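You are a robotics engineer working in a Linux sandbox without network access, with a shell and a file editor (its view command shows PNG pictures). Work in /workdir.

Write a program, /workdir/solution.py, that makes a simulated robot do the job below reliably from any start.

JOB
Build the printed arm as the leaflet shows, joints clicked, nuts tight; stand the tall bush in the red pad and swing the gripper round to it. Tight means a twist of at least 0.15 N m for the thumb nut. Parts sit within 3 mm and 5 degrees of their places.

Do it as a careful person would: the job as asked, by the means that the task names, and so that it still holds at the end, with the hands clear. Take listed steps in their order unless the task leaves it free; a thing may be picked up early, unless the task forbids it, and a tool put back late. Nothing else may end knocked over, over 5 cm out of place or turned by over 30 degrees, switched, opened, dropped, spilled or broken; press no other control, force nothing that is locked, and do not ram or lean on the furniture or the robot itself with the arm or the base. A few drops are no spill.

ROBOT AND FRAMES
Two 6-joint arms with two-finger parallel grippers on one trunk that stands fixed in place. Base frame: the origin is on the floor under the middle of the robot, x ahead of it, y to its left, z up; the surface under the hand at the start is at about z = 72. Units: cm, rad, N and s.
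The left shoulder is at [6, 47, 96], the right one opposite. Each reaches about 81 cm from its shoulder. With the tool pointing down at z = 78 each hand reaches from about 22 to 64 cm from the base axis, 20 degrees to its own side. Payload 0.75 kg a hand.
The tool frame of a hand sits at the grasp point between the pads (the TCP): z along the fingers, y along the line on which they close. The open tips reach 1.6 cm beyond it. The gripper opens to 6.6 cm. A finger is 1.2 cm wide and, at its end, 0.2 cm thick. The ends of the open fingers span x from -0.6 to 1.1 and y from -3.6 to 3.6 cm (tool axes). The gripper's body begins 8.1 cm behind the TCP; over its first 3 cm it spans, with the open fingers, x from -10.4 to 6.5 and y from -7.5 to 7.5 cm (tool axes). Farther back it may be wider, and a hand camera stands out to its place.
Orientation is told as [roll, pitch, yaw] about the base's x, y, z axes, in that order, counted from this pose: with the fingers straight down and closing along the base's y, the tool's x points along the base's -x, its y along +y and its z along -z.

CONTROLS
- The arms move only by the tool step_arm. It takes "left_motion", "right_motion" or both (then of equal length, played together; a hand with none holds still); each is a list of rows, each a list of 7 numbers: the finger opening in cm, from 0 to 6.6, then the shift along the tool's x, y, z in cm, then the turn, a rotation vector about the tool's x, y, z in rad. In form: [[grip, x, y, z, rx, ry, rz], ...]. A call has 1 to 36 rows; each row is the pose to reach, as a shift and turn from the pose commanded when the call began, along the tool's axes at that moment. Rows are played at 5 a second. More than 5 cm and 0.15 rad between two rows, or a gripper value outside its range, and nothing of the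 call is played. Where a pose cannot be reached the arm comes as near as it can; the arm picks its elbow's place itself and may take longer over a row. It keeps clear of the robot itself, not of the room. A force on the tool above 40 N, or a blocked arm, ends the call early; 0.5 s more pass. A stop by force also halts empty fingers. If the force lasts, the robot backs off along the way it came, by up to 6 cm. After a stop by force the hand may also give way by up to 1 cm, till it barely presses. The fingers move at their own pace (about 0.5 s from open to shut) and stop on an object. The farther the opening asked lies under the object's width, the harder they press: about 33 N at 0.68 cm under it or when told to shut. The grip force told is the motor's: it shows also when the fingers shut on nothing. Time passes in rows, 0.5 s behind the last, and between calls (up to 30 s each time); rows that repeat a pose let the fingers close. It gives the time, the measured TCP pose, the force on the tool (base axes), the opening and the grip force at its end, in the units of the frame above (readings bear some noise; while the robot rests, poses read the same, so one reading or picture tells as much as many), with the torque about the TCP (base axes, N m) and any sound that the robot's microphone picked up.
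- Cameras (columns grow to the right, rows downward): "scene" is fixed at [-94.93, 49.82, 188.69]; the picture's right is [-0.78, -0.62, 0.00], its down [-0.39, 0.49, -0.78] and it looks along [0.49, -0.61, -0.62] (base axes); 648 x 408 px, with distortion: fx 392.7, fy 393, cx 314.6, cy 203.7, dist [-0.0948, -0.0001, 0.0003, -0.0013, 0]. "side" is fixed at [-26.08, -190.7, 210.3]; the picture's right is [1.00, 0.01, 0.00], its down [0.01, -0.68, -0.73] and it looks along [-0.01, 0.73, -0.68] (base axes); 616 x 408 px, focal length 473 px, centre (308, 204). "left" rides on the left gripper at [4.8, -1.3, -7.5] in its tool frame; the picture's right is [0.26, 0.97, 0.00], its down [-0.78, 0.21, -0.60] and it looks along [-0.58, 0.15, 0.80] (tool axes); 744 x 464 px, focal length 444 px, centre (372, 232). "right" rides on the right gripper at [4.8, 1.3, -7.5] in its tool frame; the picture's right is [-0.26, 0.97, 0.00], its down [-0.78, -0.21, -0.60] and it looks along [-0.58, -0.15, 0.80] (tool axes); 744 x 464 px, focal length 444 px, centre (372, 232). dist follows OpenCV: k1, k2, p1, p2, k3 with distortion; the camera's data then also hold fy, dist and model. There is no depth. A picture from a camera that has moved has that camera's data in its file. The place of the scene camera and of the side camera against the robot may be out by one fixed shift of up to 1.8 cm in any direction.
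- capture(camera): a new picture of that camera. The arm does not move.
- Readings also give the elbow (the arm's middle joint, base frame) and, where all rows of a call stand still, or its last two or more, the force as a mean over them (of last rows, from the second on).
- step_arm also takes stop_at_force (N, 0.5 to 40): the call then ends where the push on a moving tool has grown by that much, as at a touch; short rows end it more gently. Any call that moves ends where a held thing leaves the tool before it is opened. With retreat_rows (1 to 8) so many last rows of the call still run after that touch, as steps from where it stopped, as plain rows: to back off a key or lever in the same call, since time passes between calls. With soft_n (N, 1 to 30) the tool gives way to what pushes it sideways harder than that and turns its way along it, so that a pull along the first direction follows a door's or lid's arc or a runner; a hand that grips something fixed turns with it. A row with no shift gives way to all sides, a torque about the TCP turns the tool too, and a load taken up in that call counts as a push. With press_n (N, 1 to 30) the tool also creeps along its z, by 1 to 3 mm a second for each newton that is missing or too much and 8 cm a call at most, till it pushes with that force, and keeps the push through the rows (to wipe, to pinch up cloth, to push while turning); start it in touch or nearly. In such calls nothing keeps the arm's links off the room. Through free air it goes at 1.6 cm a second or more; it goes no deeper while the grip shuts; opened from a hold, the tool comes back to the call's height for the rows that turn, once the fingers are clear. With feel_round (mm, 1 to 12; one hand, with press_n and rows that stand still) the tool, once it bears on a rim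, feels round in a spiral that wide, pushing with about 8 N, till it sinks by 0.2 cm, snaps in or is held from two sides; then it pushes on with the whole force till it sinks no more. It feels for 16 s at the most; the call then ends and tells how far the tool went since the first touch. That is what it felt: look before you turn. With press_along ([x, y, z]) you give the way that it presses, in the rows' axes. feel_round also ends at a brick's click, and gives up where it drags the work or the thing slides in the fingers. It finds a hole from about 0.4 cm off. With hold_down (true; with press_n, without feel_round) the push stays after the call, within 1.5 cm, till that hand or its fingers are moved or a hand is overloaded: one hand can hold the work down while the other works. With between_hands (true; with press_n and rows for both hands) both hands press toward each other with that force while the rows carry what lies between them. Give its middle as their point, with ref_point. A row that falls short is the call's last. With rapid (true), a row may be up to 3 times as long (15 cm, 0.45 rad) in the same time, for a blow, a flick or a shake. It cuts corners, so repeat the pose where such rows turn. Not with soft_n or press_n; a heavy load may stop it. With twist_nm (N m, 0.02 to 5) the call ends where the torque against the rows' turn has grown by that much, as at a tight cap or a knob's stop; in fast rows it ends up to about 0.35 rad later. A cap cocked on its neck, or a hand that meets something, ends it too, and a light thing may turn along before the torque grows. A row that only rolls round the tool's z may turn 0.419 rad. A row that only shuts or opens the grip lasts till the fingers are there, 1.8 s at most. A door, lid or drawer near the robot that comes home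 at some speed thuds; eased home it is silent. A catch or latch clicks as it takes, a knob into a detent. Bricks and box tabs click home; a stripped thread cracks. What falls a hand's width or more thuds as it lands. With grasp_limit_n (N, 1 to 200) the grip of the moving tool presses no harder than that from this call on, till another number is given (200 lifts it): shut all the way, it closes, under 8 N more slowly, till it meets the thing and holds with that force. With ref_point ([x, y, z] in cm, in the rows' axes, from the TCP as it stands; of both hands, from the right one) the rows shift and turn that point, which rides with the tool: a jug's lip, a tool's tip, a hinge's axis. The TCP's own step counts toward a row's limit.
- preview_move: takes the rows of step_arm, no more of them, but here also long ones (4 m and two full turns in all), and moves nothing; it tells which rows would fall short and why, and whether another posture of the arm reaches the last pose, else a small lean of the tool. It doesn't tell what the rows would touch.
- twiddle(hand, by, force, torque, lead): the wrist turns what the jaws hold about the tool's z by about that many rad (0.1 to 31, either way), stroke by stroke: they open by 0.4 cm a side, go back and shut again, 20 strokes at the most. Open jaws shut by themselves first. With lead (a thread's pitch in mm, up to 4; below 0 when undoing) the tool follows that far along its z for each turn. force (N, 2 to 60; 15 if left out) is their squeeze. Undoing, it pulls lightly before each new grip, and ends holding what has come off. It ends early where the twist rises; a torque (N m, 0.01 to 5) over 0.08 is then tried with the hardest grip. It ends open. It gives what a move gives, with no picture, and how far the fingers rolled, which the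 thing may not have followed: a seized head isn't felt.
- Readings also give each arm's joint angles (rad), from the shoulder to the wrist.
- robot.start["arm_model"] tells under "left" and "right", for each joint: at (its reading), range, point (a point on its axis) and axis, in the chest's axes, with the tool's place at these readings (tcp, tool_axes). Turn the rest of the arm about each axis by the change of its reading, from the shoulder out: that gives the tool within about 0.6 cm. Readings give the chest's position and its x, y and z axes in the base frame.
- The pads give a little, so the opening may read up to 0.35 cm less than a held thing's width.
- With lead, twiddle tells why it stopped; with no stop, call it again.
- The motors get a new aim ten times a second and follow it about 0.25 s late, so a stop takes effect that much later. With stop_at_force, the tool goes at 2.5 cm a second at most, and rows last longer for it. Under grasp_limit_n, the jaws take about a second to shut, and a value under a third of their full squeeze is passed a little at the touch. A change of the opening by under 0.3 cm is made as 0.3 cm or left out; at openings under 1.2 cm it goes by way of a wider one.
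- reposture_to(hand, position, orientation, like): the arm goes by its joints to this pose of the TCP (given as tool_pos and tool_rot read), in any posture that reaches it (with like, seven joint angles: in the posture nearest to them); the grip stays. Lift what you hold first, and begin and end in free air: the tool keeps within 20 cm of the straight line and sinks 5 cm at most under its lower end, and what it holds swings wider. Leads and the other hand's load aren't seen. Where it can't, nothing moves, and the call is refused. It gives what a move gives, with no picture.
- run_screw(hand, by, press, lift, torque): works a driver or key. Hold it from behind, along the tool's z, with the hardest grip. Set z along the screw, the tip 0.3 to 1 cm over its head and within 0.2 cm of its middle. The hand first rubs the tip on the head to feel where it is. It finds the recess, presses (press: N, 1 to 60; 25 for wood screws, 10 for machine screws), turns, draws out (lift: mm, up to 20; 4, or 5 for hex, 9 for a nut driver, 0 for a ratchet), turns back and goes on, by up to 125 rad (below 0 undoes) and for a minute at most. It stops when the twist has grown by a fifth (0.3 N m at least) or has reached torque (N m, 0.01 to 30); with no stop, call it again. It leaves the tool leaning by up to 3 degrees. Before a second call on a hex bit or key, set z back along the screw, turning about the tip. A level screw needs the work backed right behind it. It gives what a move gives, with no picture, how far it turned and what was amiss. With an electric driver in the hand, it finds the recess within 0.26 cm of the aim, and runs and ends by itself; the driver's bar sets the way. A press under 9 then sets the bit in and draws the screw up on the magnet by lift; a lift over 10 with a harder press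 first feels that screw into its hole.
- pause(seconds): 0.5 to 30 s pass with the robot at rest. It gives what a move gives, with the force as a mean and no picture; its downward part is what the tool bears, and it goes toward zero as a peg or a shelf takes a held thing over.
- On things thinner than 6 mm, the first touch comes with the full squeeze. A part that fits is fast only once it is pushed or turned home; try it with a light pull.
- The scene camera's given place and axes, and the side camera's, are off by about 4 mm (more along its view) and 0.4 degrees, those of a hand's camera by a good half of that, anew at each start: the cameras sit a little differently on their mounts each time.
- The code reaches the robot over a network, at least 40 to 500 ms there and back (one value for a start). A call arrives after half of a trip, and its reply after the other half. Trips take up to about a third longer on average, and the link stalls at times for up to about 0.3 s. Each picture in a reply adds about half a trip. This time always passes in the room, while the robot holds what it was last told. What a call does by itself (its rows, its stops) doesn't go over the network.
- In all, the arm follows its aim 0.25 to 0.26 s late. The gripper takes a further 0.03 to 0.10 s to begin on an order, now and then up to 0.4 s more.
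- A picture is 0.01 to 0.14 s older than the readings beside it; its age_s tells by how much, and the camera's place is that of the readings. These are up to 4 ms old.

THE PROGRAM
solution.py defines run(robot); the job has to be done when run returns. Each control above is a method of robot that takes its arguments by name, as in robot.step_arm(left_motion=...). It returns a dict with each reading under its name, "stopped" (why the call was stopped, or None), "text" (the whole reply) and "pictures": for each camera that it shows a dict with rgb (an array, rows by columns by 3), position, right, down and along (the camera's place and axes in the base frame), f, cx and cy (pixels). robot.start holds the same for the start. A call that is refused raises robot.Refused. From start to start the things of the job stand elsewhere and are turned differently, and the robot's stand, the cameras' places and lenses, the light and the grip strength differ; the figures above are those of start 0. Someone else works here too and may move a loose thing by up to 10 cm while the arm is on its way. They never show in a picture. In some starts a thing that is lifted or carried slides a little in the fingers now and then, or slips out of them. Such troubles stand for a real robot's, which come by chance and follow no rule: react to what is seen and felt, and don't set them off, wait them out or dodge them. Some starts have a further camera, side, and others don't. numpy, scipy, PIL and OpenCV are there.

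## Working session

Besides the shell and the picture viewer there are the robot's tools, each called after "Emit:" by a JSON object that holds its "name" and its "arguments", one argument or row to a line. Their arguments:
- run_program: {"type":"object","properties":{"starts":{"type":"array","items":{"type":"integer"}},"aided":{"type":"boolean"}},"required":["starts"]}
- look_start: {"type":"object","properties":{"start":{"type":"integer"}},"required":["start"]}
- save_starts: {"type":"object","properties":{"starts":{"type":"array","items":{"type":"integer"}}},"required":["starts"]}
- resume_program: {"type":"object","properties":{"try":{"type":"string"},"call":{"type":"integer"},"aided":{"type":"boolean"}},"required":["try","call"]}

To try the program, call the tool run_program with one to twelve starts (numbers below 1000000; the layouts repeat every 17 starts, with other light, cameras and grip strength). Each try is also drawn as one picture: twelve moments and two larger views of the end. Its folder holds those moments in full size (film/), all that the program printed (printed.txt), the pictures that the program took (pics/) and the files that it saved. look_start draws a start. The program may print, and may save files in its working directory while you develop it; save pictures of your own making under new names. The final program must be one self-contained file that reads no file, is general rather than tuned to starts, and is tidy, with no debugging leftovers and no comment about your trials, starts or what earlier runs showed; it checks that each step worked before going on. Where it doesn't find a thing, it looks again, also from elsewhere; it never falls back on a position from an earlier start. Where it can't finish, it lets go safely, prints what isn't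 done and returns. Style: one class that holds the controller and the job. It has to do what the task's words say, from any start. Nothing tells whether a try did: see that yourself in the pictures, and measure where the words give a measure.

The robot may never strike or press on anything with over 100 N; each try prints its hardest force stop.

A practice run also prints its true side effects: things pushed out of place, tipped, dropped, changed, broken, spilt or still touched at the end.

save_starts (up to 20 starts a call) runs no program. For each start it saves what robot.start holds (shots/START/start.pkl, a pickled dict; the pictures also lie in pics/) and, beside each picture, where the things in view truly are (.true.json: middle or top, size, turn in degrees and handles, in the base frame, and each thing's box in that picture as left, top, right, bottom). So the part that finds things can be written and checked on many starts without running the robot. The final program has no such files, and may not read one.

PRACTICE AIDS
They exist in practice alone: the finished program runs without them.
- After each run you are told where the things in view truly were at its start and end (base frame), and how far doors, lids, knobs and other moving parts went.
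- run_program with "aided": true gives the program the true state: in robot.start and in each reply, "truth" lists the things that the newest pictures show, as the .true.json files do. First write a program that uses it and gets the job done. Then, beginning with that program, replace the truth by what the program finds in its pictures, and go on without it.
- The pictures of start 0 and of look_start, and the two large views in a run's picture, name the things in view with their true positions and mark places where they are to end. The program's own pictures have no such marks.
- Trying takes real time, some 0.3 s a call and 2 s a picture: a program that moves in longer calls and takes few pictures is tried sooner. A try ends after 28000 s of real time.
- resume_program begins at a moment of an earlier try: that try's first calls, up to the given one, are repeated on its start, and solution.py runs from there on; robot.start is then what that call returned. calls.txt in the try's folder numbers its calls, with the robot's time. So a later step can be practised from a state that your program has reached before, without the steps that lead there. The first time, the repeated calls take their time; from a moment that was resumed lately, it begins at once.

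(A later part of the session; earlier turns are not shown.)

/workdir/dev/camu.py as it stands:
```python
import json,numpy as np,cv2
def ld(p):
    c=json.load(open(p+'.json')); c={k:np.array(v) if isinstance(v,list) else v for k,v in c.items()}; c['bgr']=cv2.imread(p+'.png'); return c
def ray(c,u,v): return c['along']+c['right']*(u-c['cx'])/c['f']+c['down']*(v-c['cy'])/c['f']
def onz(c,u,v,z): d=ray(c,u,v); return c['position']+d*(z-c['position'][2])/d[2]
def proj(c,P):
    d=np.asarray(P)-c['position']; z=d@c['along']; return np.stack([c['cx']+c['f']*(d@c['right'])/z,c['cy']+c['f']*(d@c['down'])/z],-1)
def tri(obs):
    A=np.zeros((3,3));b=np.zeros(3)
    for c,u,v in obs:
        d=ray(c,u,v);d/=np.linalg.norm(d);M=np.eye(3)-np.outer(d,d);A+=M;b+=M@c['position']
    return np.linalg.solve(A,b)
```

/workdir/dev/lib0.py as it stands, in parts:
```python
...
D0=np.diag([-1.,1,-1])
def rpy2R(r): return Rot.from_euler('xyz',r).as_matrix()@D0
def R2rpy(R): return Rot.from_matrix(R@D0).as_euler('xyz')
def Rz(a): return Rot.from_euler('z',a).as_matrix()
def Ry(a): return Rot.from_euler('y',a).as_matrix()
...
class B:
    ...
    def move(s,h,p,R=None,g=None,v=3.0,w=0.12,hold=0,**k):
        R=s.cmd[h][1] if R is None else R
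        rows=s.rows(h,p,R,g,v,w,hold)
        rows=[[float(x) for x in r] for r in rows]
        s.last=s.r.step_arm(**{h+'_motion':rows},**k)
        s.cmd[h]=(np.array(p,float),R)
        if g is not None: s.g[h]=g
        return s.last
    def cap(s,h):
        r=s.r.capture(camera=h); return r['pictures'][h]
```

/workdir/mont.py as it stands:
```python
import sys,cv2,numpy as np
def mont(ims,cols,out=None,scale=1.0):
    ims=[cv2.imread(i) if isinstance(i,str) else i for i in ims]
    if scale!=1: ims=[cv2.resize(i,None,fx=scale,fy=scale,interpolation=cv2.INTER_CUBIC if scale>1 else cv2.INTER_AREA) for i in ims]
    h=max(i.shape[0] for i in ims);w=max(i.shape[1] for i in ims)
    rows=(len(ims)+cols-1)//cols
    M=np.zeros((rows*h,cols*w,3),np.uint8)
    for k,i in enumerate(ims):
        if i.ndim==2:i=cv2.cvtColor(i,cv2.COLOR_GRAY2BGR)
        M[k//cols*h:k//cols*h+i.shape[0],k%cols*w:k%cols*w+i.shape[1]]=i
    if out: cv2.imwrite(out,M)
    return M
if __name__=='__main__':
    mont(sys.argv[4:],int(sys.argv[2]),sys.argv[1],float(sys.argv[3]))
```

View /workdir/v/a.png

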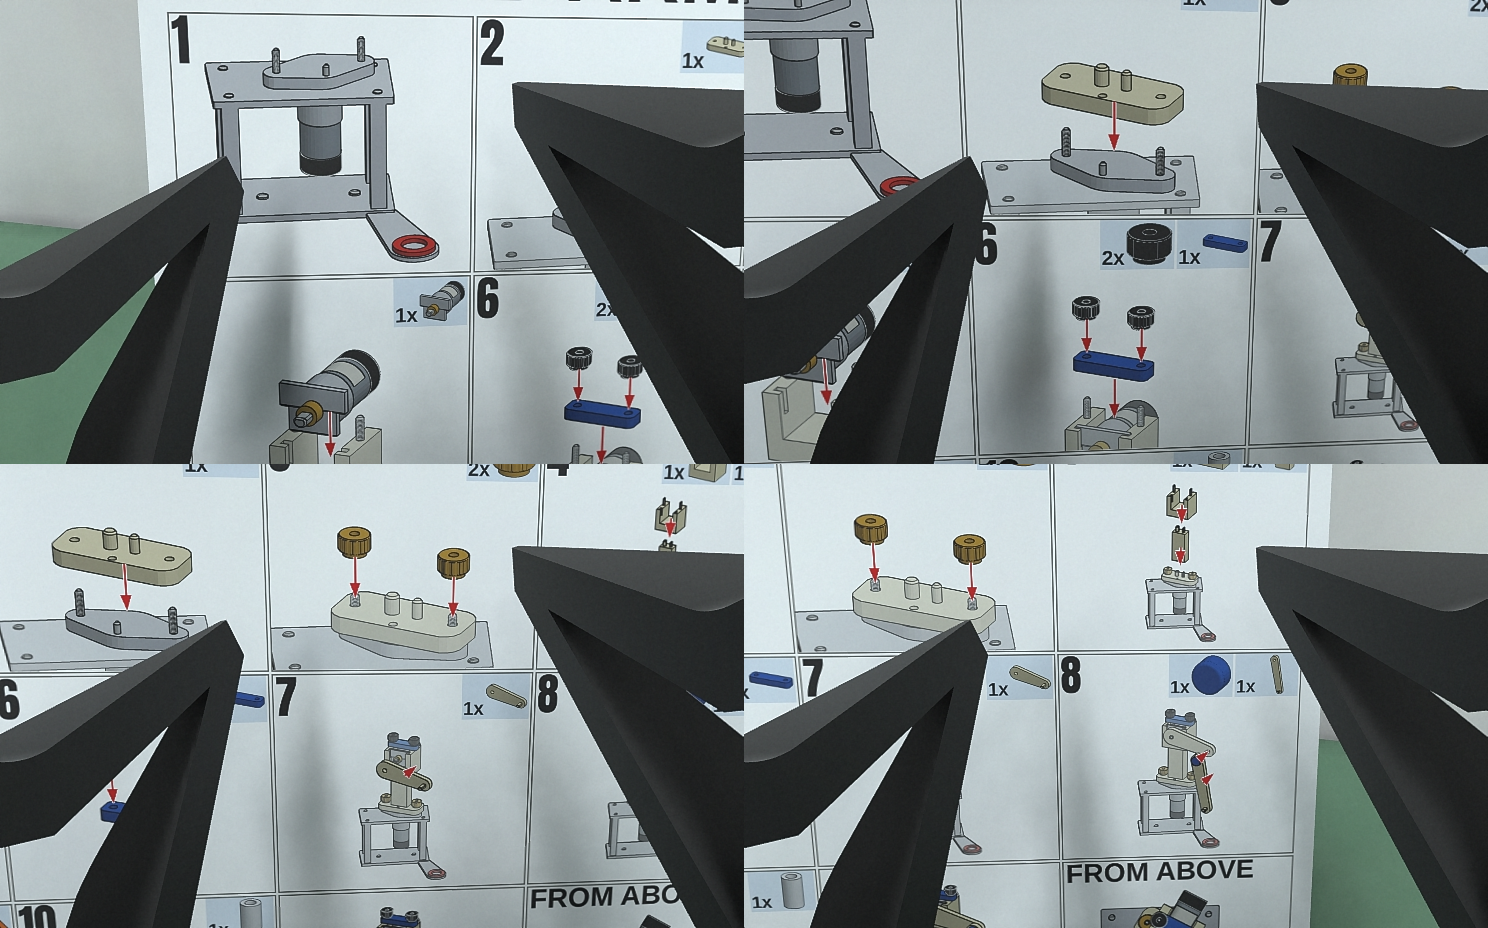

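View /workdir/v/b.png

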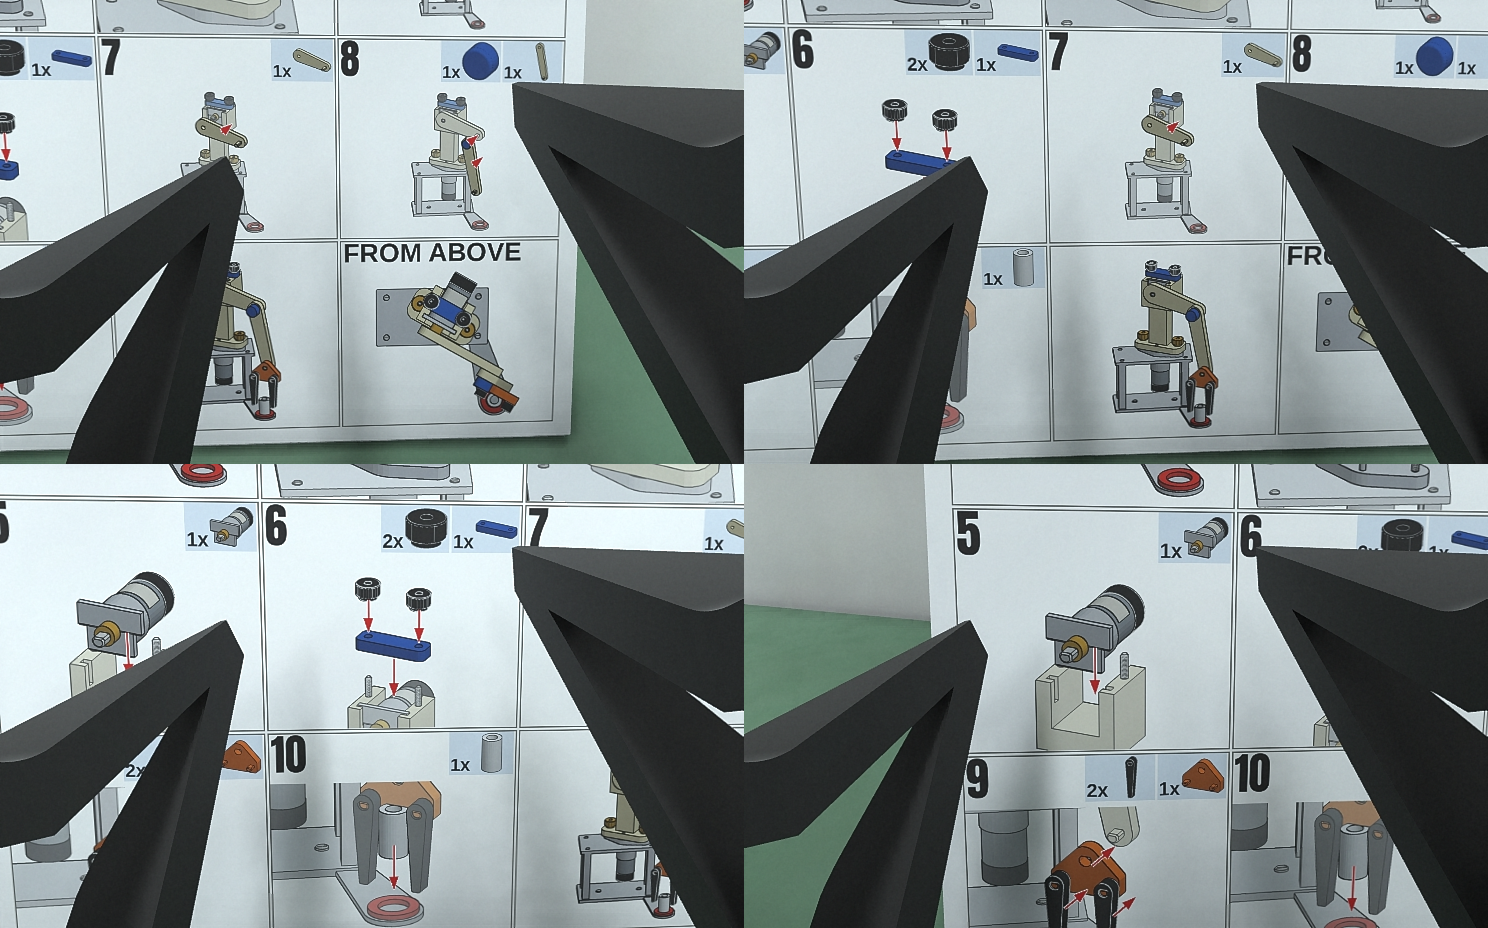

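View /workdir/v/c.png

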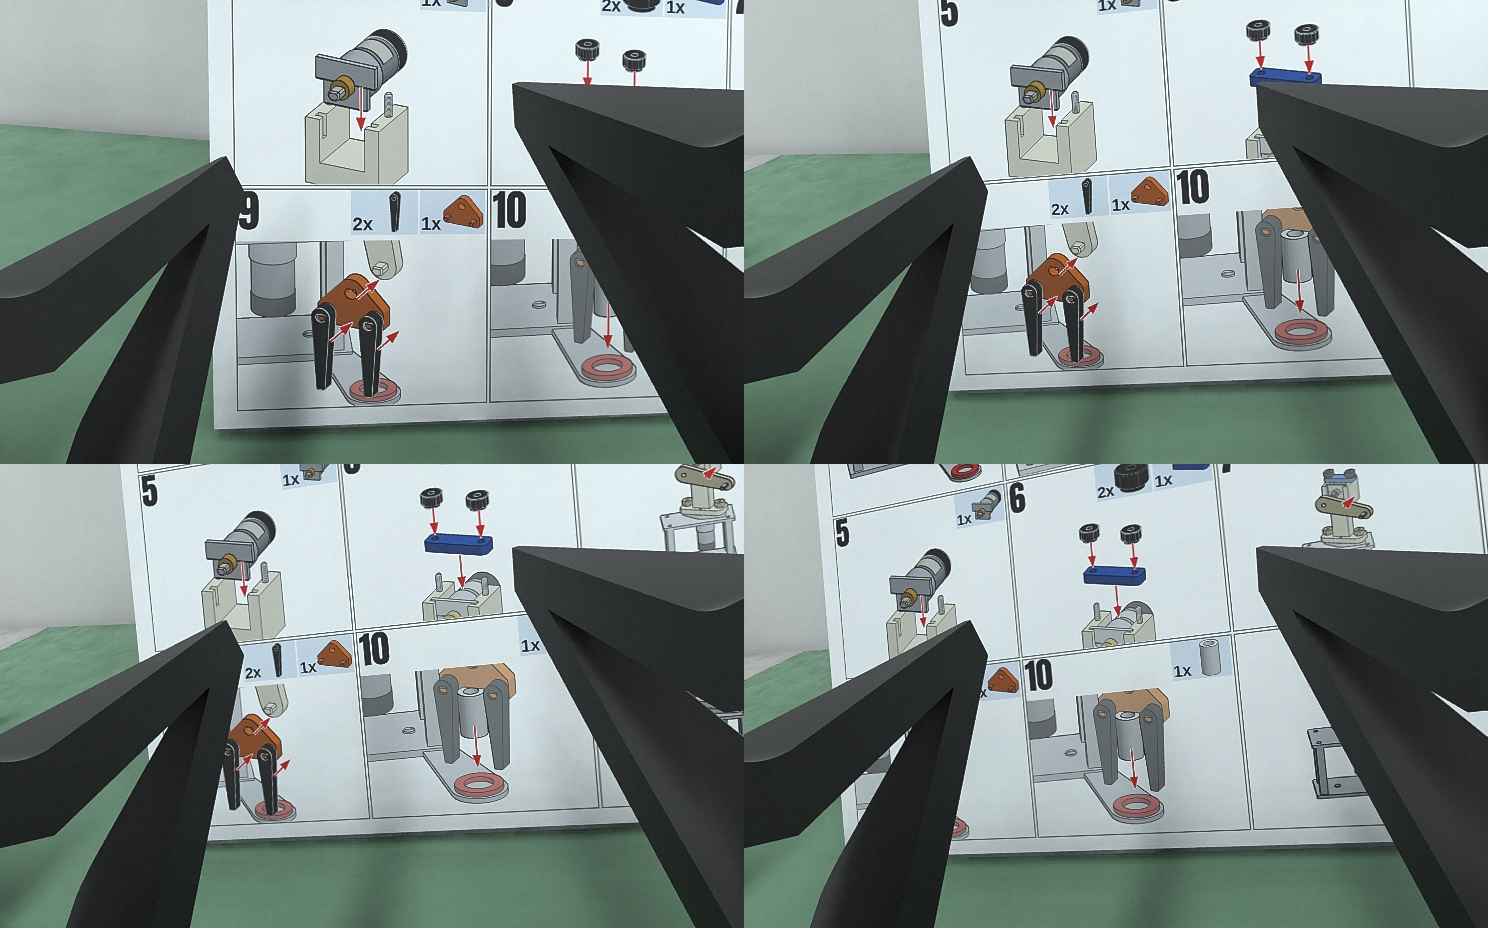

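```bash
cd /workdir; cat > crop.py <<'E'
import sys,cv2
from mont import mont
# out cols scale file:x0,y0,x1,y1 ...
ims=[]
for a in sys.argv[4:]:
    f,b=a.split(':');x0,y0,x1,y1=map(int,b.split(','));ims.append(cv2.imread(f)[y0:y1,x0:x1])
mont(ims,int(sys.argv[2]),sys.argv[1],float(sys.argv[3]))
E
P=runs/004_start0/pics; python3 crop.py v/a.png 3 4 $P/014_right.png:370,265,530,425 $P/016_right.png:355,255,490,430 $P/014_right.png:400,80,510,235 $P/016_right.png:370,80,480,235 $P/011_right.png:390,10,490,185 $P/024_right.png:300,235,420,410
```

```text
(no output)
```

View /workdir/v/a.png

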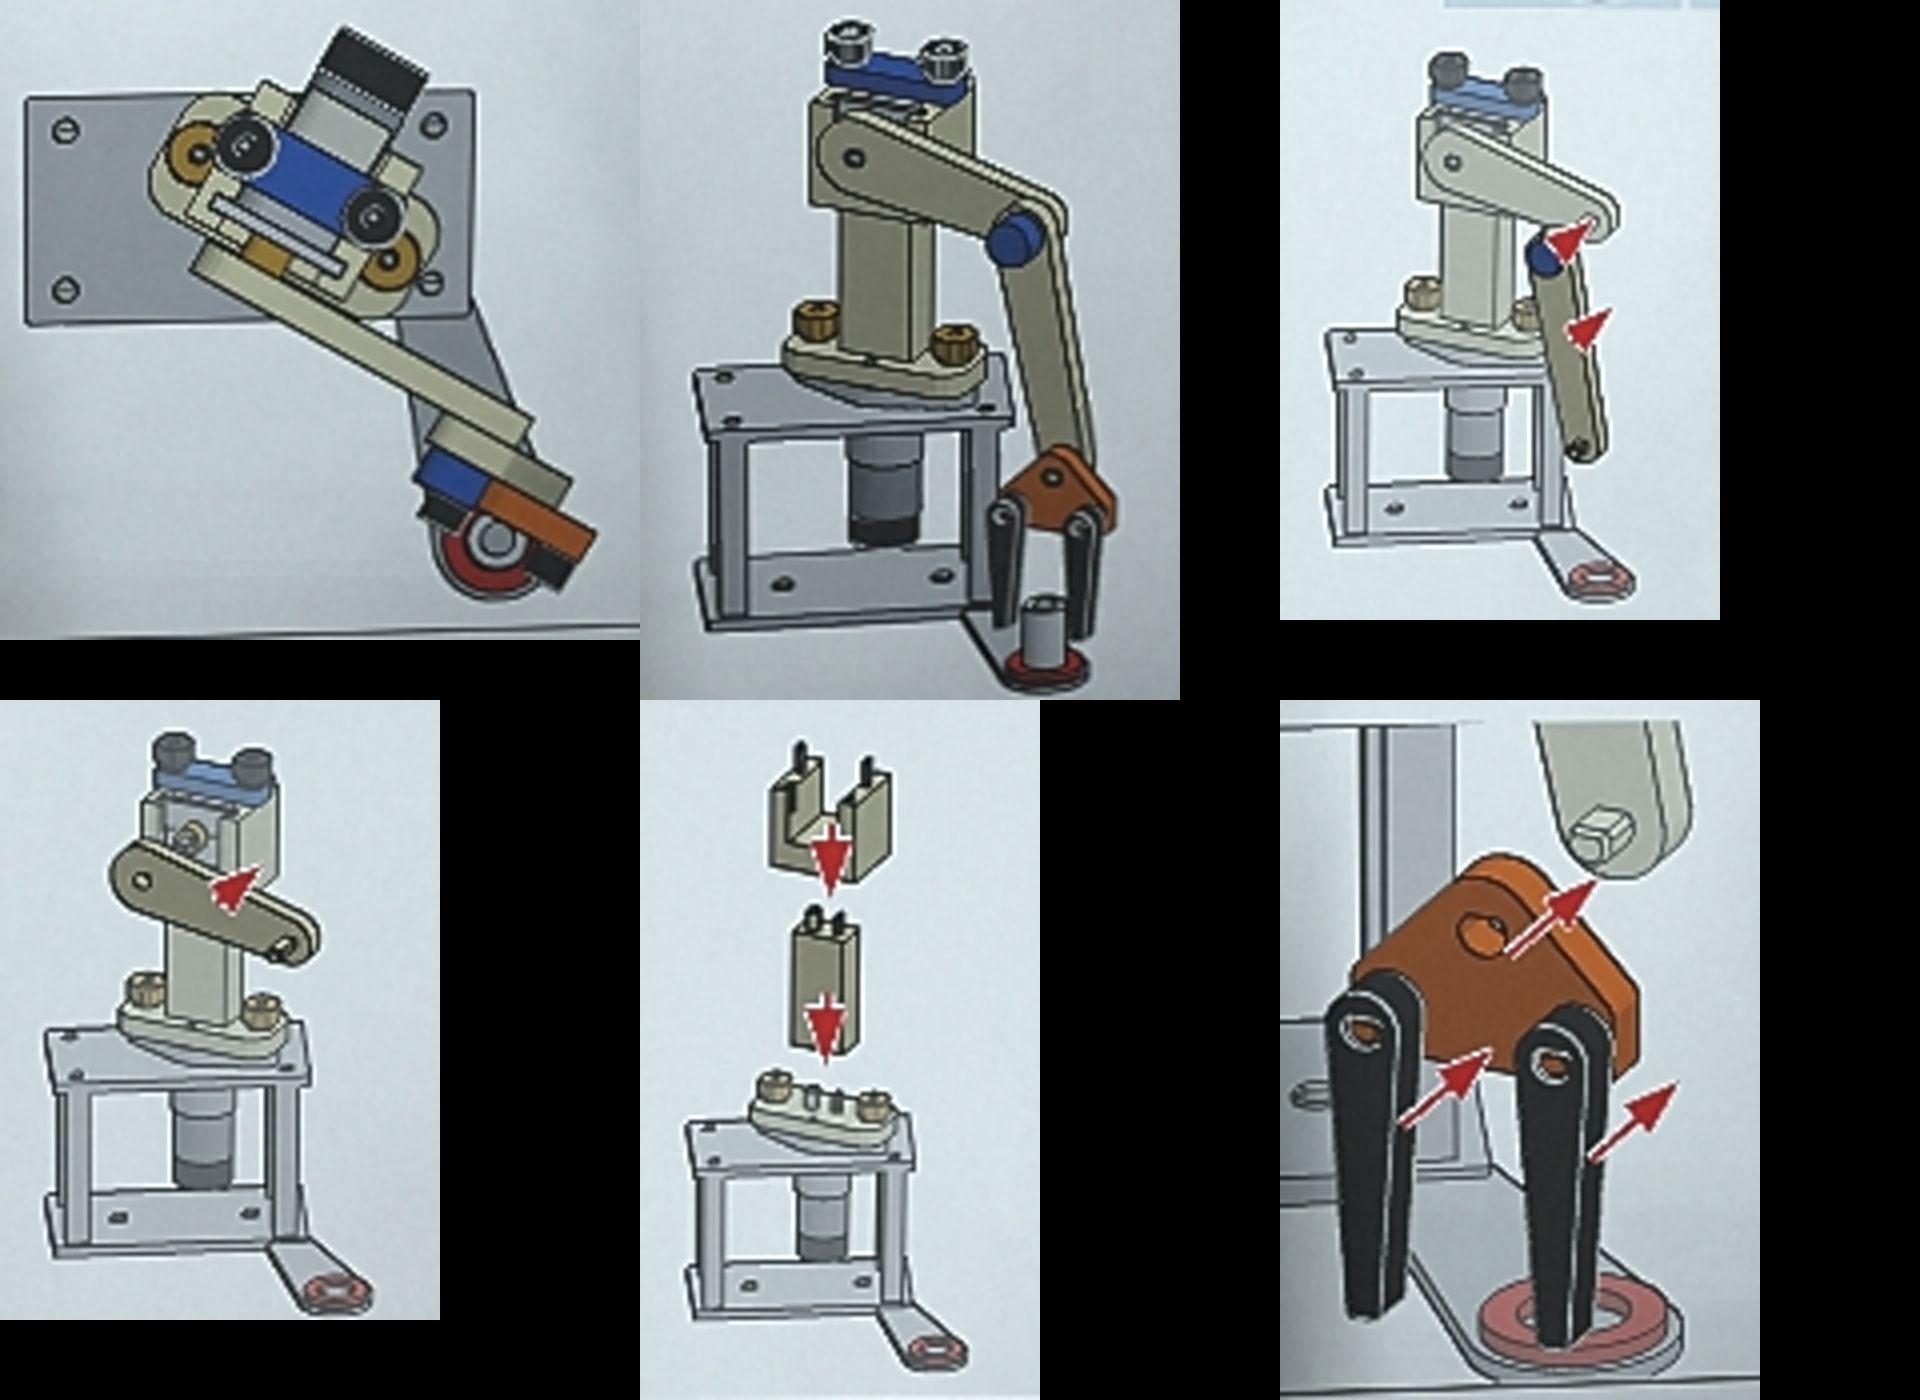

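```bash
cd /workdir
cat >> dev/lib0.py <<'E'
L1,L2,L3,OFF=30.594,30.0,19.97,0.1974
def shoulder(h): return np.array([6.,47. if h=='left' else -47.,96.])
def fk(h,q):
    sg=-1 if h=='left' else 1
    A=Rz(sg*q[0]); e=shoulder(h)+A@Ry(q[1]+OFF)@[0,0,L1]
    F=A@Ry(q[1]+q[3]); w=e+F@[0,0,L2]
    T=F@Rz(sg*q[4])@Ry(q[5])@Rz(-sg*q[6])
    return w+T@[0,0,L3],T,e,w
def ik(h,p,R,flip=False):
    sg=-1 if h=='left' else 1
    w=np.array(p)-R[:,2]*L3-shoulder(h); d=np.linalg.norm(w)
    if d>L1+L2-0.05: return None
    yaw=np.arctan2(w[1],w[0]); a=np.arctan2(np.hypot(w[0],w[1]),w[2])
    a1=a-np.arccos((L1**2+d*d-L2**2)/(2*L1*d)); a2=a+np.arccos((L2**2+d*d-L1**2)/(2*L2*d))
    M=(Rz(yaw)@Ry(a2)).T@R
    r1,pt,r2=Rot.from_matrix(M).as_euler('ZYZ')
    if flip: r1,pt,r2=(r1+2*np.pi)%(2*np.pi)-np.pi,-pt,(r2+2*np.pi)%(2*np.pi)-np.pi
    return np.array([sg*yaw,a1-OFF,0,a2-a1+OFF,sg*r1,pt,-sg*r2])
def camaxes(h):
    sy=1 if h=='right' else -1
    a=np.array([-0.58,-0.15*sy,0.80]);r=np.array([-0.26*sy,0.97,0]);a/=np.linalg.norm(a);r-=a*(a@r);r/=np.linalg.norm(r);d=np.cross(a,r)
    return np.array([4.8,1.3*sy,-7.5]),np.stack([r,d,a],1)
def tilted(az,tilt,roll=0.): return Rz(az)@Ry(-tilt)@D0@Rz(roll)
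def lookpose(h,P,dist,az,tilt,roll=0.,uv=(0,-0.1)):
    c,C=camaxes(h); R=tilted(az,tilt,roll); d=np.array([uv[0],uv[1],1.]);d/=np.linalg.norm(d)
    return np.array(P)-R@(c+C@d*dist),R
E
cd dev; python3 -c "
from lib0 import *
import pickle
for s in (0,3):
  st=pickle.load(open(f'../shots/{s}/start.pkl','rb'))
  for h in('left','right'):
    q=st[h+'_joint angles'];p,T,e,w=fk(h,q);print(p.round(2),st[h+'_tool_pos'],R2rpy(T).round(3),st[h+'_tool_rot'],e.round(2),st[h+'_elbow'],ik(h,p,T).round(3),q)
    c=st['pictures'][h];R=rpy2R(st[h+'_tool_rot']);print((R.T@(c['position']-st[h+'_tool_pos'])).round(3),(R.T@np.stack([c['right'],c['down'],c['along']],1)).T.round(4).tolist())
p,T,e,w=fk('right',[0.557, 0.899, 0.0, 1.253, 0.675, -0.681, 2.33]);print(p,R2rpy(T))
p,T,e,w=fk('right',[0.611, 0.592, 0.0, 1.115, -0.33, 1.222, 0.993]);print(p,R2rpy(T))
print(st['arm_model'])
"
```

```text
[ 32.6   13.75 101.33] [32.55, 13.76, 101.4] [-0.013  0.013 -1.791] [0.014, 0.009, -0.002] [ 14.14  36.81 123.67] [14.1, 36.92, 123.7] [ 0.897  0.243  0.     1.407 -0.002  1.51   0.894] [0.897, 0.243, 0.0, 1.407, -0.002, 1.51, 0.894]
[ 4.754 -1.246 -7.366] [[0.2568, 0.9664, 0.0004], [-0.7759, 0.2064, -0.596], [-0.5761, 0.1527, 0.803]]
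[ 36.87 -19.44 102.62] [36.87, -19.5, 102.65] [0.012 0.011 1.452] [-0.011, 0.012, 0.003] [ 14.78 -39.18 124.25] [14.72, -39.2, 124.3] [0.728 0.197 0.    1.429 0.002 1.532 0.724] [0.728, 0.197, 0.0, 1.429, 0.002, 1.532, 0.724]
[ 4.776  1.272 -7.498] [[-0.2549, 0.9669, -0.0003], [-0.7766, -0.205, -0.5957], [-0.5761, -0.1516, 0.8032]]
[34.36  7.41 97.78] [34.33, 7.46, 97.73] [-0.016  0.008 -1.89 ] [0.014, 0.012, -0.005] [ 17.16  31.46 119.88] [17.2, 31.5, 119.89] [0.948 0.478 0.    1.164 0.003 1.517 0.942] [0.948, 0.478, 0.0, 1.164, 0.003, 1.517, 0.942]
[ 4.722 -1.269 -7.422] [[0.2555, 0.9668, -0.0001], [-0.7757, 0.205, -0.5969], [-0.577, 0.1527, 0.8024]]
[ 30.56 -17.72 109.71] [30.52, -17.84, 109.71] [0.012 0.01  1.74 ] [-0.012, 0.009, 0.003] [ 11.69 -40.22 125.29] [11.6, -40.29, 125.31] [ 0.873  0.096  0.     1.328 -0.     1.733  0.867] [0.873, 0.096, 0.0, 1.328, 0.0, 1.733, 0.867]
[ 4.754  1.294 -7.514] [[-0.2566, 0.9666, -0.0006], [-0.7752, -0.2061, -0.5971], [-0.5772, -0.1527, 0.8021]]
[ 70.12117867 -16.32228799  93.18973867] [-1.55468265  0.20956625  1.72675054]
[ 55.18737882 -19.97356177  94.9558444 ] [-0.34839443  0.16440399  1.65538538]
{'left': {'at': [0.94771, 0.47892, 0.0, 1.16431, 0.00279, 1.51756, 0.94213], 'range': [[-3.05433, 3.05433], [-1.81514, 1.22173], [0.0, 0.0], [0.03491, 3.10669], [-3.05433, 3.05433], [-1.8326, 2.19911], [-3.05433, 3.05433]], 'point': [[6.0, 47.0, -4.81], [6.0, 47.0, 0.0], [6.0, 47.0, 0.0], [17.15, 31.48, 23.88], [28.79, 15.28, 22.43], [34.61, 7.18, 21.71], [34.47, 7.33, 11.24]], 'axis': [[0.0, 0.0, -1.0], [0.812, 0.5836, 0.0], [0.0, 0.0, 0.0], [0.812, 0.5836, 0.0], [-0.5821, 0.8099, 0.0724], [0.8119, 0.5838, -0.0029], [0.0135, -0.0139, 0.9998]], 'slides': [False, False, False, False, False, False, False], 'tcp': [34.35, 7.46, 1.74],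 'tool_axes': [[-0.9999, 0.0044, 0.0128], [0.0046, 0.9999, 0.0138], [-0.0127, 0.0139, -0.9998]]}, 'right': {'at': [0.87197, 0.09512, 0.0, 1.32907, 0.00017, 1.73294, 0.86778], 'range': [[-3.05433, 3.05433], [-1.81514, 1.22173], [0.0, 0.0], [0.03491, 3.10669], [-3.05433, 3.05433], [-1.8326, 2.19911], [-3.05433, 3.05433]], 'point': [[6.0, -47.0, -4.8], [6.0, -47.0, 0.0], [6.0, -47.0, 0.0], [11.65, -40.28, 29.3], [24.38, -25.13, 32.22], [30.74, -17.56, 33.68], [30.63, -17.68, 23.21]], 'axis': [[0.0, 0.0, 1.0], [-0.7656, 0.6433, 0.0], [0.0, 0.0, 0.0], [-0.7656, 0.6433, 0.0], [0.6364, 0.7574, 0.1461], [-0.7656, 0.6433, 0.0001], [-0.0101, -0.0119, -0.9999]], 'slides': [False, False, False, False, False, False, False], 'tcp': [30.55, -17.79, 13.71], 'tool_axes': [[-1.0, -0.0034, 0.0093], [-0.0035, 0.9999, -0.0118], [-0.0093, -0.0118, -0.9999]]}}
```

```bash
cd /workdir; sed -i 's/@Rz(-sg\*q\[6\])/@Rz(sg*q[6])/; s/pt,-sg\*r2/pt,sg*r2/' dev/lib0.py; cat >> dev/lib0.py <<'E'
def visit(b,h,P,dist,daz,tilt,roll=0.,uv=(0,-0.12),up=0):
    d=np.array(P)-shoulder(h); az=np.arctan2(d[1],d[0])+daz
    p,R=lookpose(h,P,dist,az,tilt,roll,uv)
    q=ik(h,p,R)
    if q is None or q[3]<0.35: print('unreach',h,P,daz,tilt); return
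    if b is None: print(h,P,p.round(1),q.round(2)); return
    if up: 
        b.move(h,np.r_[b.cmd[h][0][:2],up]); b.move(h,np.r_[p[:2],up],R)
    r=b.move(h,p,R,hold=2)
    t=time.time();b.cap(h)
    print(h,P,p.round(2),r[h+'_tool_pos'],r['stopped'],r['t'])
E
cat > dev/e3.py <<'E'
def run(robot):
    b=B(robot) if robot else None
    hub=(52.5,0.5,84)
    V=lambda *a,**k:visit(b,*a,**k)
    h='right'
    V(h,hub,17,0,0.5,up=100);V(h,hub,17,0.6,0.5);V(h,hub,17,-0.6,0.5);V(h,hub,20,0,0.05);V(h,(52.5,0.5,80),26,-0.7,0.5);V(h,(48,-3,76),26,-0.7,0.1)
    V(h,(40,-9,73),15,0,0,up=92);V(h,(40,-9,73),15,-0.8,0.4)
    for P in [(31.3,-3.5,72.5),(31,-16,73),(38.9,-21.4,73),(37.1,-30.5,73)]:
        V(h,P,14,0,-0.5);V(h,P,14,-0.8,0.3);V(h,P,14,0.8,0.3)
    V(h,(48.8,-25.5,73),18,-0.5,-0.3);V(h,(48.8,-25.5,73),18,-0.5,0.3);V(h,(55,-27.5,73),18,-0.5,0.0);V(h,(48.5,-31,73),14,-0.5,-0.2);V(h,(54,-22,73),14,-0.5,-0.2)
    if b: b.move(h,(35,-25,100),tilted(0.7,0))
    h='left'
    V(h,hub,17,0,0.5,up=100);V(h,hub,17,0.6,0.5);V(h,hub,17,-0.6,0.5)
    V(h,(43.8,7.7,74),17,0,-0.3,up=96);V(h,(43.8,7.7,74),17,0.8,0.2);V(h,(41,9,74),15,-0.3,0.4);V(h,(41,9,74),15,0.7,0.5)
    V(h,(38,21,73),14,0,-0.3);V(h,(38,21,73),14,0,0.4)
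    V(h,(55.3,15.9,73),15,0,0);V(h,(55.3,15.9,73),15,0.8,0.3);V(h,(55.3,15.9,73),15,-0.6,0.4)
    V(h,(63.6,7.4,78),18,0,0.5,up=94);V(h,(63.6,7.4,78),20,-0.4,0.5);V(h,(66,12,78),22,0.5,0.5)
    V(h,(67.9,16.5,76),16,0,0.45);V(h,(67.9,16.5,76),16,0.6,0.6);V(h,(67.9,16.5,76),16,-0.6,0.6);V(h,(67.9,16.5,76),22,0.,0.1)
E
cat dev/lib0.py dev/e3.py > solution.py; python3 -c "
import solution; solution.run(None)"
```

```text
right (52.5, 0.5, 84) [47.4 -3.6 88.7] [ 0.81  0.62  0.    1.31 -0.01  0.71  0.02]
right (52.5, 0.5, 84) [50.6 -5.7 88.7] [ 0.64  0.73  0.    1.11  0.41  0.96 -0.94]
right (52.5, 0.5, 84) [46.   0.  88.7] [ 0.98  0.78  0.    1.02 -0.41  1.01  0.94]
unreach right (52.5, 0.5, 84) 0 0.05
right (52.5, 0.5, 80) [38.3  1.1 89.4] [ 1.12  0.68  0.    1.17 -0.49  1.06  1.22]
right (48, -3, 76) [38.6 -2.1 90.2] [ 0.97  0.73  0.    0.98 -0.08  1.36  0.88]
right (40, -9, 73) [ 37.9 -10.5  78.5] [ 0.85  0.69  0.    1.48 -0.    0.97  0.01]
right (40, -9, 73) [35.6 -8.6 77.1] [ 1.05  0.63  0.    1.72 -0.58  0.65  1.45]
right (31.3, -3.5, 72.5) [31.2 -2.9 77.5] [1.05 1.31 0.   0.36 0.   1.97 0.01]
right (31.3, -3.5, 72.5) [28.  -3.9 76.3] [ 1.2   0.66  0.    1.68 -0.4   0.67  1.25]
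right (31.3, -3.5, 72.5) [31.8 -6.8 76.3] [ 0.9   0.64  0.    1.71  0.4   0.65 -1.25]
right (31, -16, 73) [ 31.  -15.3  78. ] [0.9  0.79 0.   1.4  0.   1.45 0.01]
right (31, -16, 73) [ 27.7 -15.9  76.8] [ 1.09  0.42  0.    2.13 -0.56  0.49  1.49]
right (31, -16, 73) [ 31.  -19.3  76.8] [ 0.71  0.41  0.    2.16  0.57  0.47 -1.49]
right (38.9, -21.4, 73) [ 39.  -20.8  78. ] [0.67 0.84 0.   1.29 0.   1.51 0.01]
right (38.9, -21.4, 73) [ 35.7 -20.5  76.8] [ 0.85  0.46  0.    2.06 -0.52  0.52  1.43]
right (38.9, -21.4, 73) [ 38.1 -24.6  76.8] [ 0.48  0.45  0.    2.09  0.54  0.5  -1.44]
right (37.1, -30.5, 73) [ 37.3 -29.9  78. ] [0.5  0.67 0.   1.65 0.   1.32 0.01]
right (37.1, -30.5, 73) [ 34.1 -29.1  76.8] [ 0.72  0.34  0.    2.31 -0.67  0.42  1.63]
right (37.1, -30.5, 73) [ 35.8 -33.5  76.8] [ 0.27  0.33  0.    2.33  0.69  0.41 -1.64]
right (48.8, -25.5, 73) [ 47.5 -24.5  81.9] [0.44 0.76 0.   1.24 0.14 1.41 0.43]
right (48.8, -25.5, 73) [ 42.7 -24.4  79.6] [ 0.64  0.43  0.    1.96 -0.37  0.54  0.97]
right (55, -27.5, 73) [ 51.2 -26.1  81.1] [0.43 0.68 0.   1.39 0.   1.07 0.55]
right (48.5, -31, 73) [ 47.6 -30.4  77.9] [0.34 0.7  0.   1.5  0.1  1.12 0.43]
right (54, -22, 73) [ 53.  -21.5  77.9] [0.46 1.   0.   0.89 0.09 1.42 0.46]
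left (52.5, 0.5, 84) [47.3  4.5 88.7] [ 0.8   0.6   0.    1.35 -0.01  0.69  0.02]
left (52.5, 0.5, 84) [46.   0.9 88.7] [ 0.97  0.75  0.    1.08 -0.42  0.99  0.96]
left (52.5, 0.5, 84) [50.5  6.7 88.7] [ 0.63  0.71  0.    1.16  0.42  0.94 -0.95]
left (43.8, 7.7, 74) [42.4  8.  81.9] [0.82 1.1  0.   0.58 0.   1.76 0.01]
left (43.8, 7.7, 74) [39.   6.9 80.4] [ 0.94  0.69  0.    1.42 -0.2   0.92  1.05]
left (41, 9, 74) [38.6 12.7 78.1] [ 0.75  0.52  0.    1.9   0.4   0.37 -0.73]
left (41, 9, 74) [36.2  9.  77.6] [ 1.06  0.6   0.    1.8  -0.79  0.57  1.57]
left (38, 21, 73) [37.3 21.  78. ] [0.69 0.67 0.   1.58 0.   1.19 0.01]
left (38, 21, 73) [34.9 22.9 76.5] [ 0.7   0.37  0.    2.31 -0.09  0.06  0.11]
left (55.3, 15.9, 73) [52.9 16.7 78.5] [ 0.57  0.94  0.    0.99 -0.    1.21  0.01]
left (55.3, 15.9, 73) [51.6 14.4 77.5] [ 0.71  0.84  0.    1.25 -0.31  0.89  1.12]
left (55.3, 15.9, 73) [53.  19.7 77.1] [ 0.43  0.74  0.    1.49  0.45  0.65 -1.06]
left (63.6, 7.4, 78) [57.  10.8 83.2] [ 0.62  0.79  0.    1.19 -0.01  0.66  0.03]
left (63.6, 7.4, 78) [57.8 14.3 84.3] [ 0.49  0.76  0.    1.21  0.35  0.76 -0.72]
left (66, 12, 78) [55.3 10.9 85.3] [ 0.73  0.78  0.    1.14 -0.42  0.87  0.92]
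left (67.9, 16.5, 76) [62.7 18.3 80.4] [ 0.47  0.9   0.    1.07 -0.01  0.73  0.02]
left (67.9, 16.5, 76) [62.  15.  79.6] [ 0.64  0.99  0.    0.97 -0.58  0.82  1.11]
left (67.9, 16.5, 76) [64.3 21.4 79.6] [ 0.29  0.95  0.    1.05  0.59  0.78 -1.12]
unreach left (67.9, 16.5, 76) 0.0 0.1
```

```bash
cd /workdir; sed -i 's/V(h,(43.8,7.7,74),17,0,-0.3,up=96)/V(h,(43.8,7.7,74),18,0,0.0,up=96)/; s/V(h,(63.6,7.4,78),18,0,0.5,up=94);V(h,(63.6,7.4,78),20,-0.4,0.5)/V(h,(63.6,7.4,80),18,0,0.4,up=94);V(h,(63.6,7.4,79),19,-0.6,0.5)/; s/V(h,(66,12,78),22,0.5,0.5)/V(h,(66,12,80),22,0.5,0.5)/; s/;V(h,(38,21,73),14,0,0.4)/;V(h,(38,21,73),14,0.5,0.3)/' dev/e3.py; cat dev/lib0.py dev/e3.py > solution.py
```

```text
(no output)
```

Emit:
{"name": "run_program", "arguments": {
  "starts": [0]
}}

```text
start 0: the program ran to its end; ended at 175 s after 95 calls; force stops 0; side effects: none; picture: runs/005_start0/film.png
truly, at the start (base frame, cm): arm foot middle [55.3, 15.9, 73.2], turned -66.0 degrees; gear motor middle [43.8, 7.7, 73.9], turned -120.0 degrees; motor clamp middle [31.3, -3.5, 72.5], turned -93.0 degrees; tall bush middle [29.1, -19.5, 73.8], turned -100.0 degrees; arm column middle [63.6, 7.4, 76.6], turned -106.0 degrees; shoulder bracket middle [67.9, 16.5, 75.6], turned -92.0 degrees; upper arm middle [55.1, -27.5, 73.6], turned -90.0 degrees; forearm middle [48.8, -25.5, 73.2], turned -12.0 degrees; elbow cap middle [32.5, -13.1, 72.7], turned -96.0 degrees; gripper body middle [38.9, -21.4, 73.2], turned -101.0 degrees; gripper finger middle [37.1, -28.5, 72.6], turned -93.0 degrees; gripper finger middle [37.1, -32.9, 72.6], turned -78.0 degrees; thumb nut middle [40.7, 29.3, 72.7], turned 143.0 degrees; thumb nut middle [35.4, 8.6, 72.7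], turned -177.0 degrees; thumb nut middle [41.4, 22.0, 72.7], turned -163.0 degrees; thumb nut middle [35.8, 20.8, 72.7], turned -177.0 degrees
truly, at the end (base frame, cm): arm foot middle [55.3, 15.9, 73.2], turned -66.0 degrees; gear motor middle [40.8, 16.6, 73.9], turned -157.0 degrees; motor clamp middle [31.3, -3.5, 72.5], turned -93.0 degrees; tall bush middle [29.5, -20.9, 73.8], turned -100.0 degrees; arm column middle [63.6, 7.4, 76.6], turned -106.0 degrees; shoulder bracket middle [67.9, 16.5, 75.6], turned -92.0 degrees; upper arm middle [55.1, -27.5, 73.6], turned -90.0 degrees; forearm middle [48.8, -25.5, 73.2], turned -12.0 degrees; elbow cap middle [32.5, -13.1, 72.7], turned -96.0 degrees; gripper body middle [38.9, -21.4, 73.2], turned -101.0 degrees; gripper finger middle [37.1, -28.5, 72.6], turned -93.0 degrees; gripper finger middle [37.1, -32.9, 72.6], turned -78.0 degrees; thumb nut middle [40.7, 29.3, 72.7], turned 143.0 degrees; thumb nut middle [35.4, 8.6, 72.7], turned -177.0 degrees; thumb nut middle [41.4, 22.0, 72.7], turned -163.0 degrees; thumb nut middle [35.8, 20.8, 72.7], turned -177.0 degrees
, 72.5) [31.75 -6.75 76.34] [31.93, -7.07, 76.51] None 41.5
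right (31, -16, 73) [ 30.96 -15.35  78.01] [30.74, -15.51, 77.93] None 45.6
right (31, -16, 73) [ 27.72 -15.86  76.84] [27.72, -16.16, 76.13] None 49.7
right (31, -16, 73) [ 30.96 -19.29  76.84] [30.56, -19.5, 76.76] None 54.4
right (38.9, -21.4, 73) [ 39.01 -20.76  78.01] [38.46, -21.13, 78.12] None 58.7
right (38.9, -21.4, 73) [ 35.74 -20.51  76.84] [35.53, -21.08, 76.32] None 62.7
right (38.9, -21.4, 73) [ 38.11 -24.59  76.84] [37.53, -24.85, 76.78] None 67.7
right (37.1, -30.5, 73) [ 37.32 -29.88  78.01] [36.48, -30.2, 77.85] None 71.9
right (37.1, -30.5, 73) [ 34.14 -29.08  76.84] [33.62, -29.38, 76.21] None 75.9
right (37.1, -30.5, 73) [ 35.77 -33.5   76.84] [34.77, -33.72, 76.58] None 81.0
right (48.8, -25.5, 73) [ 47.49 -24.52  81.89] [46.53, -25.36, 82.08] None 85.4
right (48.8, -25.5, 73) [ 42.71 -24.35  79.57] [41.96, -25.03, 79.04] None 88.5
right (55, -27.5, 73) [ 51.23 -26.1   81.09] [50.24, -27.06, 81.31] None 91.1
right (48.5, -31, 73) [ 47.55 -30.42  77.93] [47.2, -30.96, 78.43] None 93.7
right (54, -22, 73) [ 52.99 -21.54  77.93] [52.45, -22.44, 78.4] None 96.5
left (52.5, 0.5, 84) [47.35  4.5  88.7 ] [47.39, 4.19, 89.38] None 106.1
left (52.5, 0.5, 84) [45.99  0.89 88.7 ] [46.0, 0.91, 88.7] None 109.3
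left (52.5, 0.5, 84) [50.51  6.71 88.7 ] [50.42, 6.66, 88.87] None 113.3
left (43.8, 7.7, 74) [40.41  9.87 82.09] [40.65, 9.76, 82.79] None 120.3
left (43.8, 7.7, 74) [39.    6.91 80.4 ] [39.15, 6.93, 80.66] None 123.7
left (41, 9, 74) [38.6  12.73 78.1 ] [38.4, 12.58, 77.4] None 127.7
left (41, 9, 74) [36.17  9.04 77.64] [36.29, 9.24, 77.88] None 131.5
left (38, 21, 73) [37.32 20.99 78.  ] [37.23, 20.87, 78.17] None 135.3
left (38, 21, 73) [34.72 21.16 76.84] [34.84, 21.16, 76.44] None 138.8
left (55.3, 15.9, 73) [52.92 16.74 78.49] [52.82, 16.68, 78.55] None 142.2
left (55.3, 15.9, 73) [51.57 14.42 77.52] [52.5, 16.8, 76.41] None 145.7
left (55.3, 15.9, 73) [53.03 19.72 77.1 ] [52.7, 19.5, 76.84] None 150.1
left (63.6, 7.4, 80) [57.5  10.45 85.93] [57.59, 10.36, 86.49] None 156.9
left (63.6, 7.4, 79) [59.67 14.62 84.75] [59.56, 14.5, 84.73] None 160.0
left (66, 12, 80) [55.29 10.87 87.34] [55.31, 10.78, 87.49] None 164.0
left (67.9, 16.5, 76) [62.74 18.28 80.44] [62.84, 18.08, 80.35] None 167.1
left (67.9, 16.5, 76) [62.04 14.96 79.58] [62.01, 14.74, 79.55] None 170.3
left (67.9, 16.5, 76) [64.34 21.41 79.58] [64.19, 21.04, 79.52] None 174.6
unreach left (67.9, 16.5, 76) 0.0 0.1
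```

```bash
cd /workdir; cd runs/005_start0/pics; R=($(ls *right.png)); L=($(ls *left.png)); echo ${R[@]}; echo ${L[@]}; cd /workdir; cat > lab.py <<'E'
import sys,cv2,os
from mont import mont
ims=[]
for f in sys.argv[4:]:
    i=cv2.imread(f); cv2.putText(i,os.path.basename(f)[:-4],(5,455),0,0.7,(0,255,255),2); ims.append(i)
mont(ims,int(sys.argv[2]),sys.argv[1],float(sys.argv[3]))
E
cd runs/005_start0/pics; python3 /workdir/lab.py /workdir/v/a.png 2 1 ${R[@]:1:6}; python3 /workdir/lab.py /workdir/v/b.png 3 0.8 ${R[@]:8:12}; 
```

```text
000_right.png 005_right.png 007_right.png 010_right.png 012_right.png 015_right.png 020_right.png 022_right.png 025_right.png 027_right.png 030_right.png 032_right.png 035_right.png 037_right.png 040_right.png 043_right.png 045_right.png 048_right.png 051_right.png 054_right.png 056_right.png 059_right.png 061_right.png 064_right.png 066_right.png
000_left.png 073_left.png 075_left.png 078_left.png 083_left.png 085_left.png 088_left.png 090_left.png 093_left.png 095_left.png 097_left.png 100_left.png 102_left.png 107_left.png 110_left.png 112_left.png 114_left.png 117_left.png 119_left.png
```

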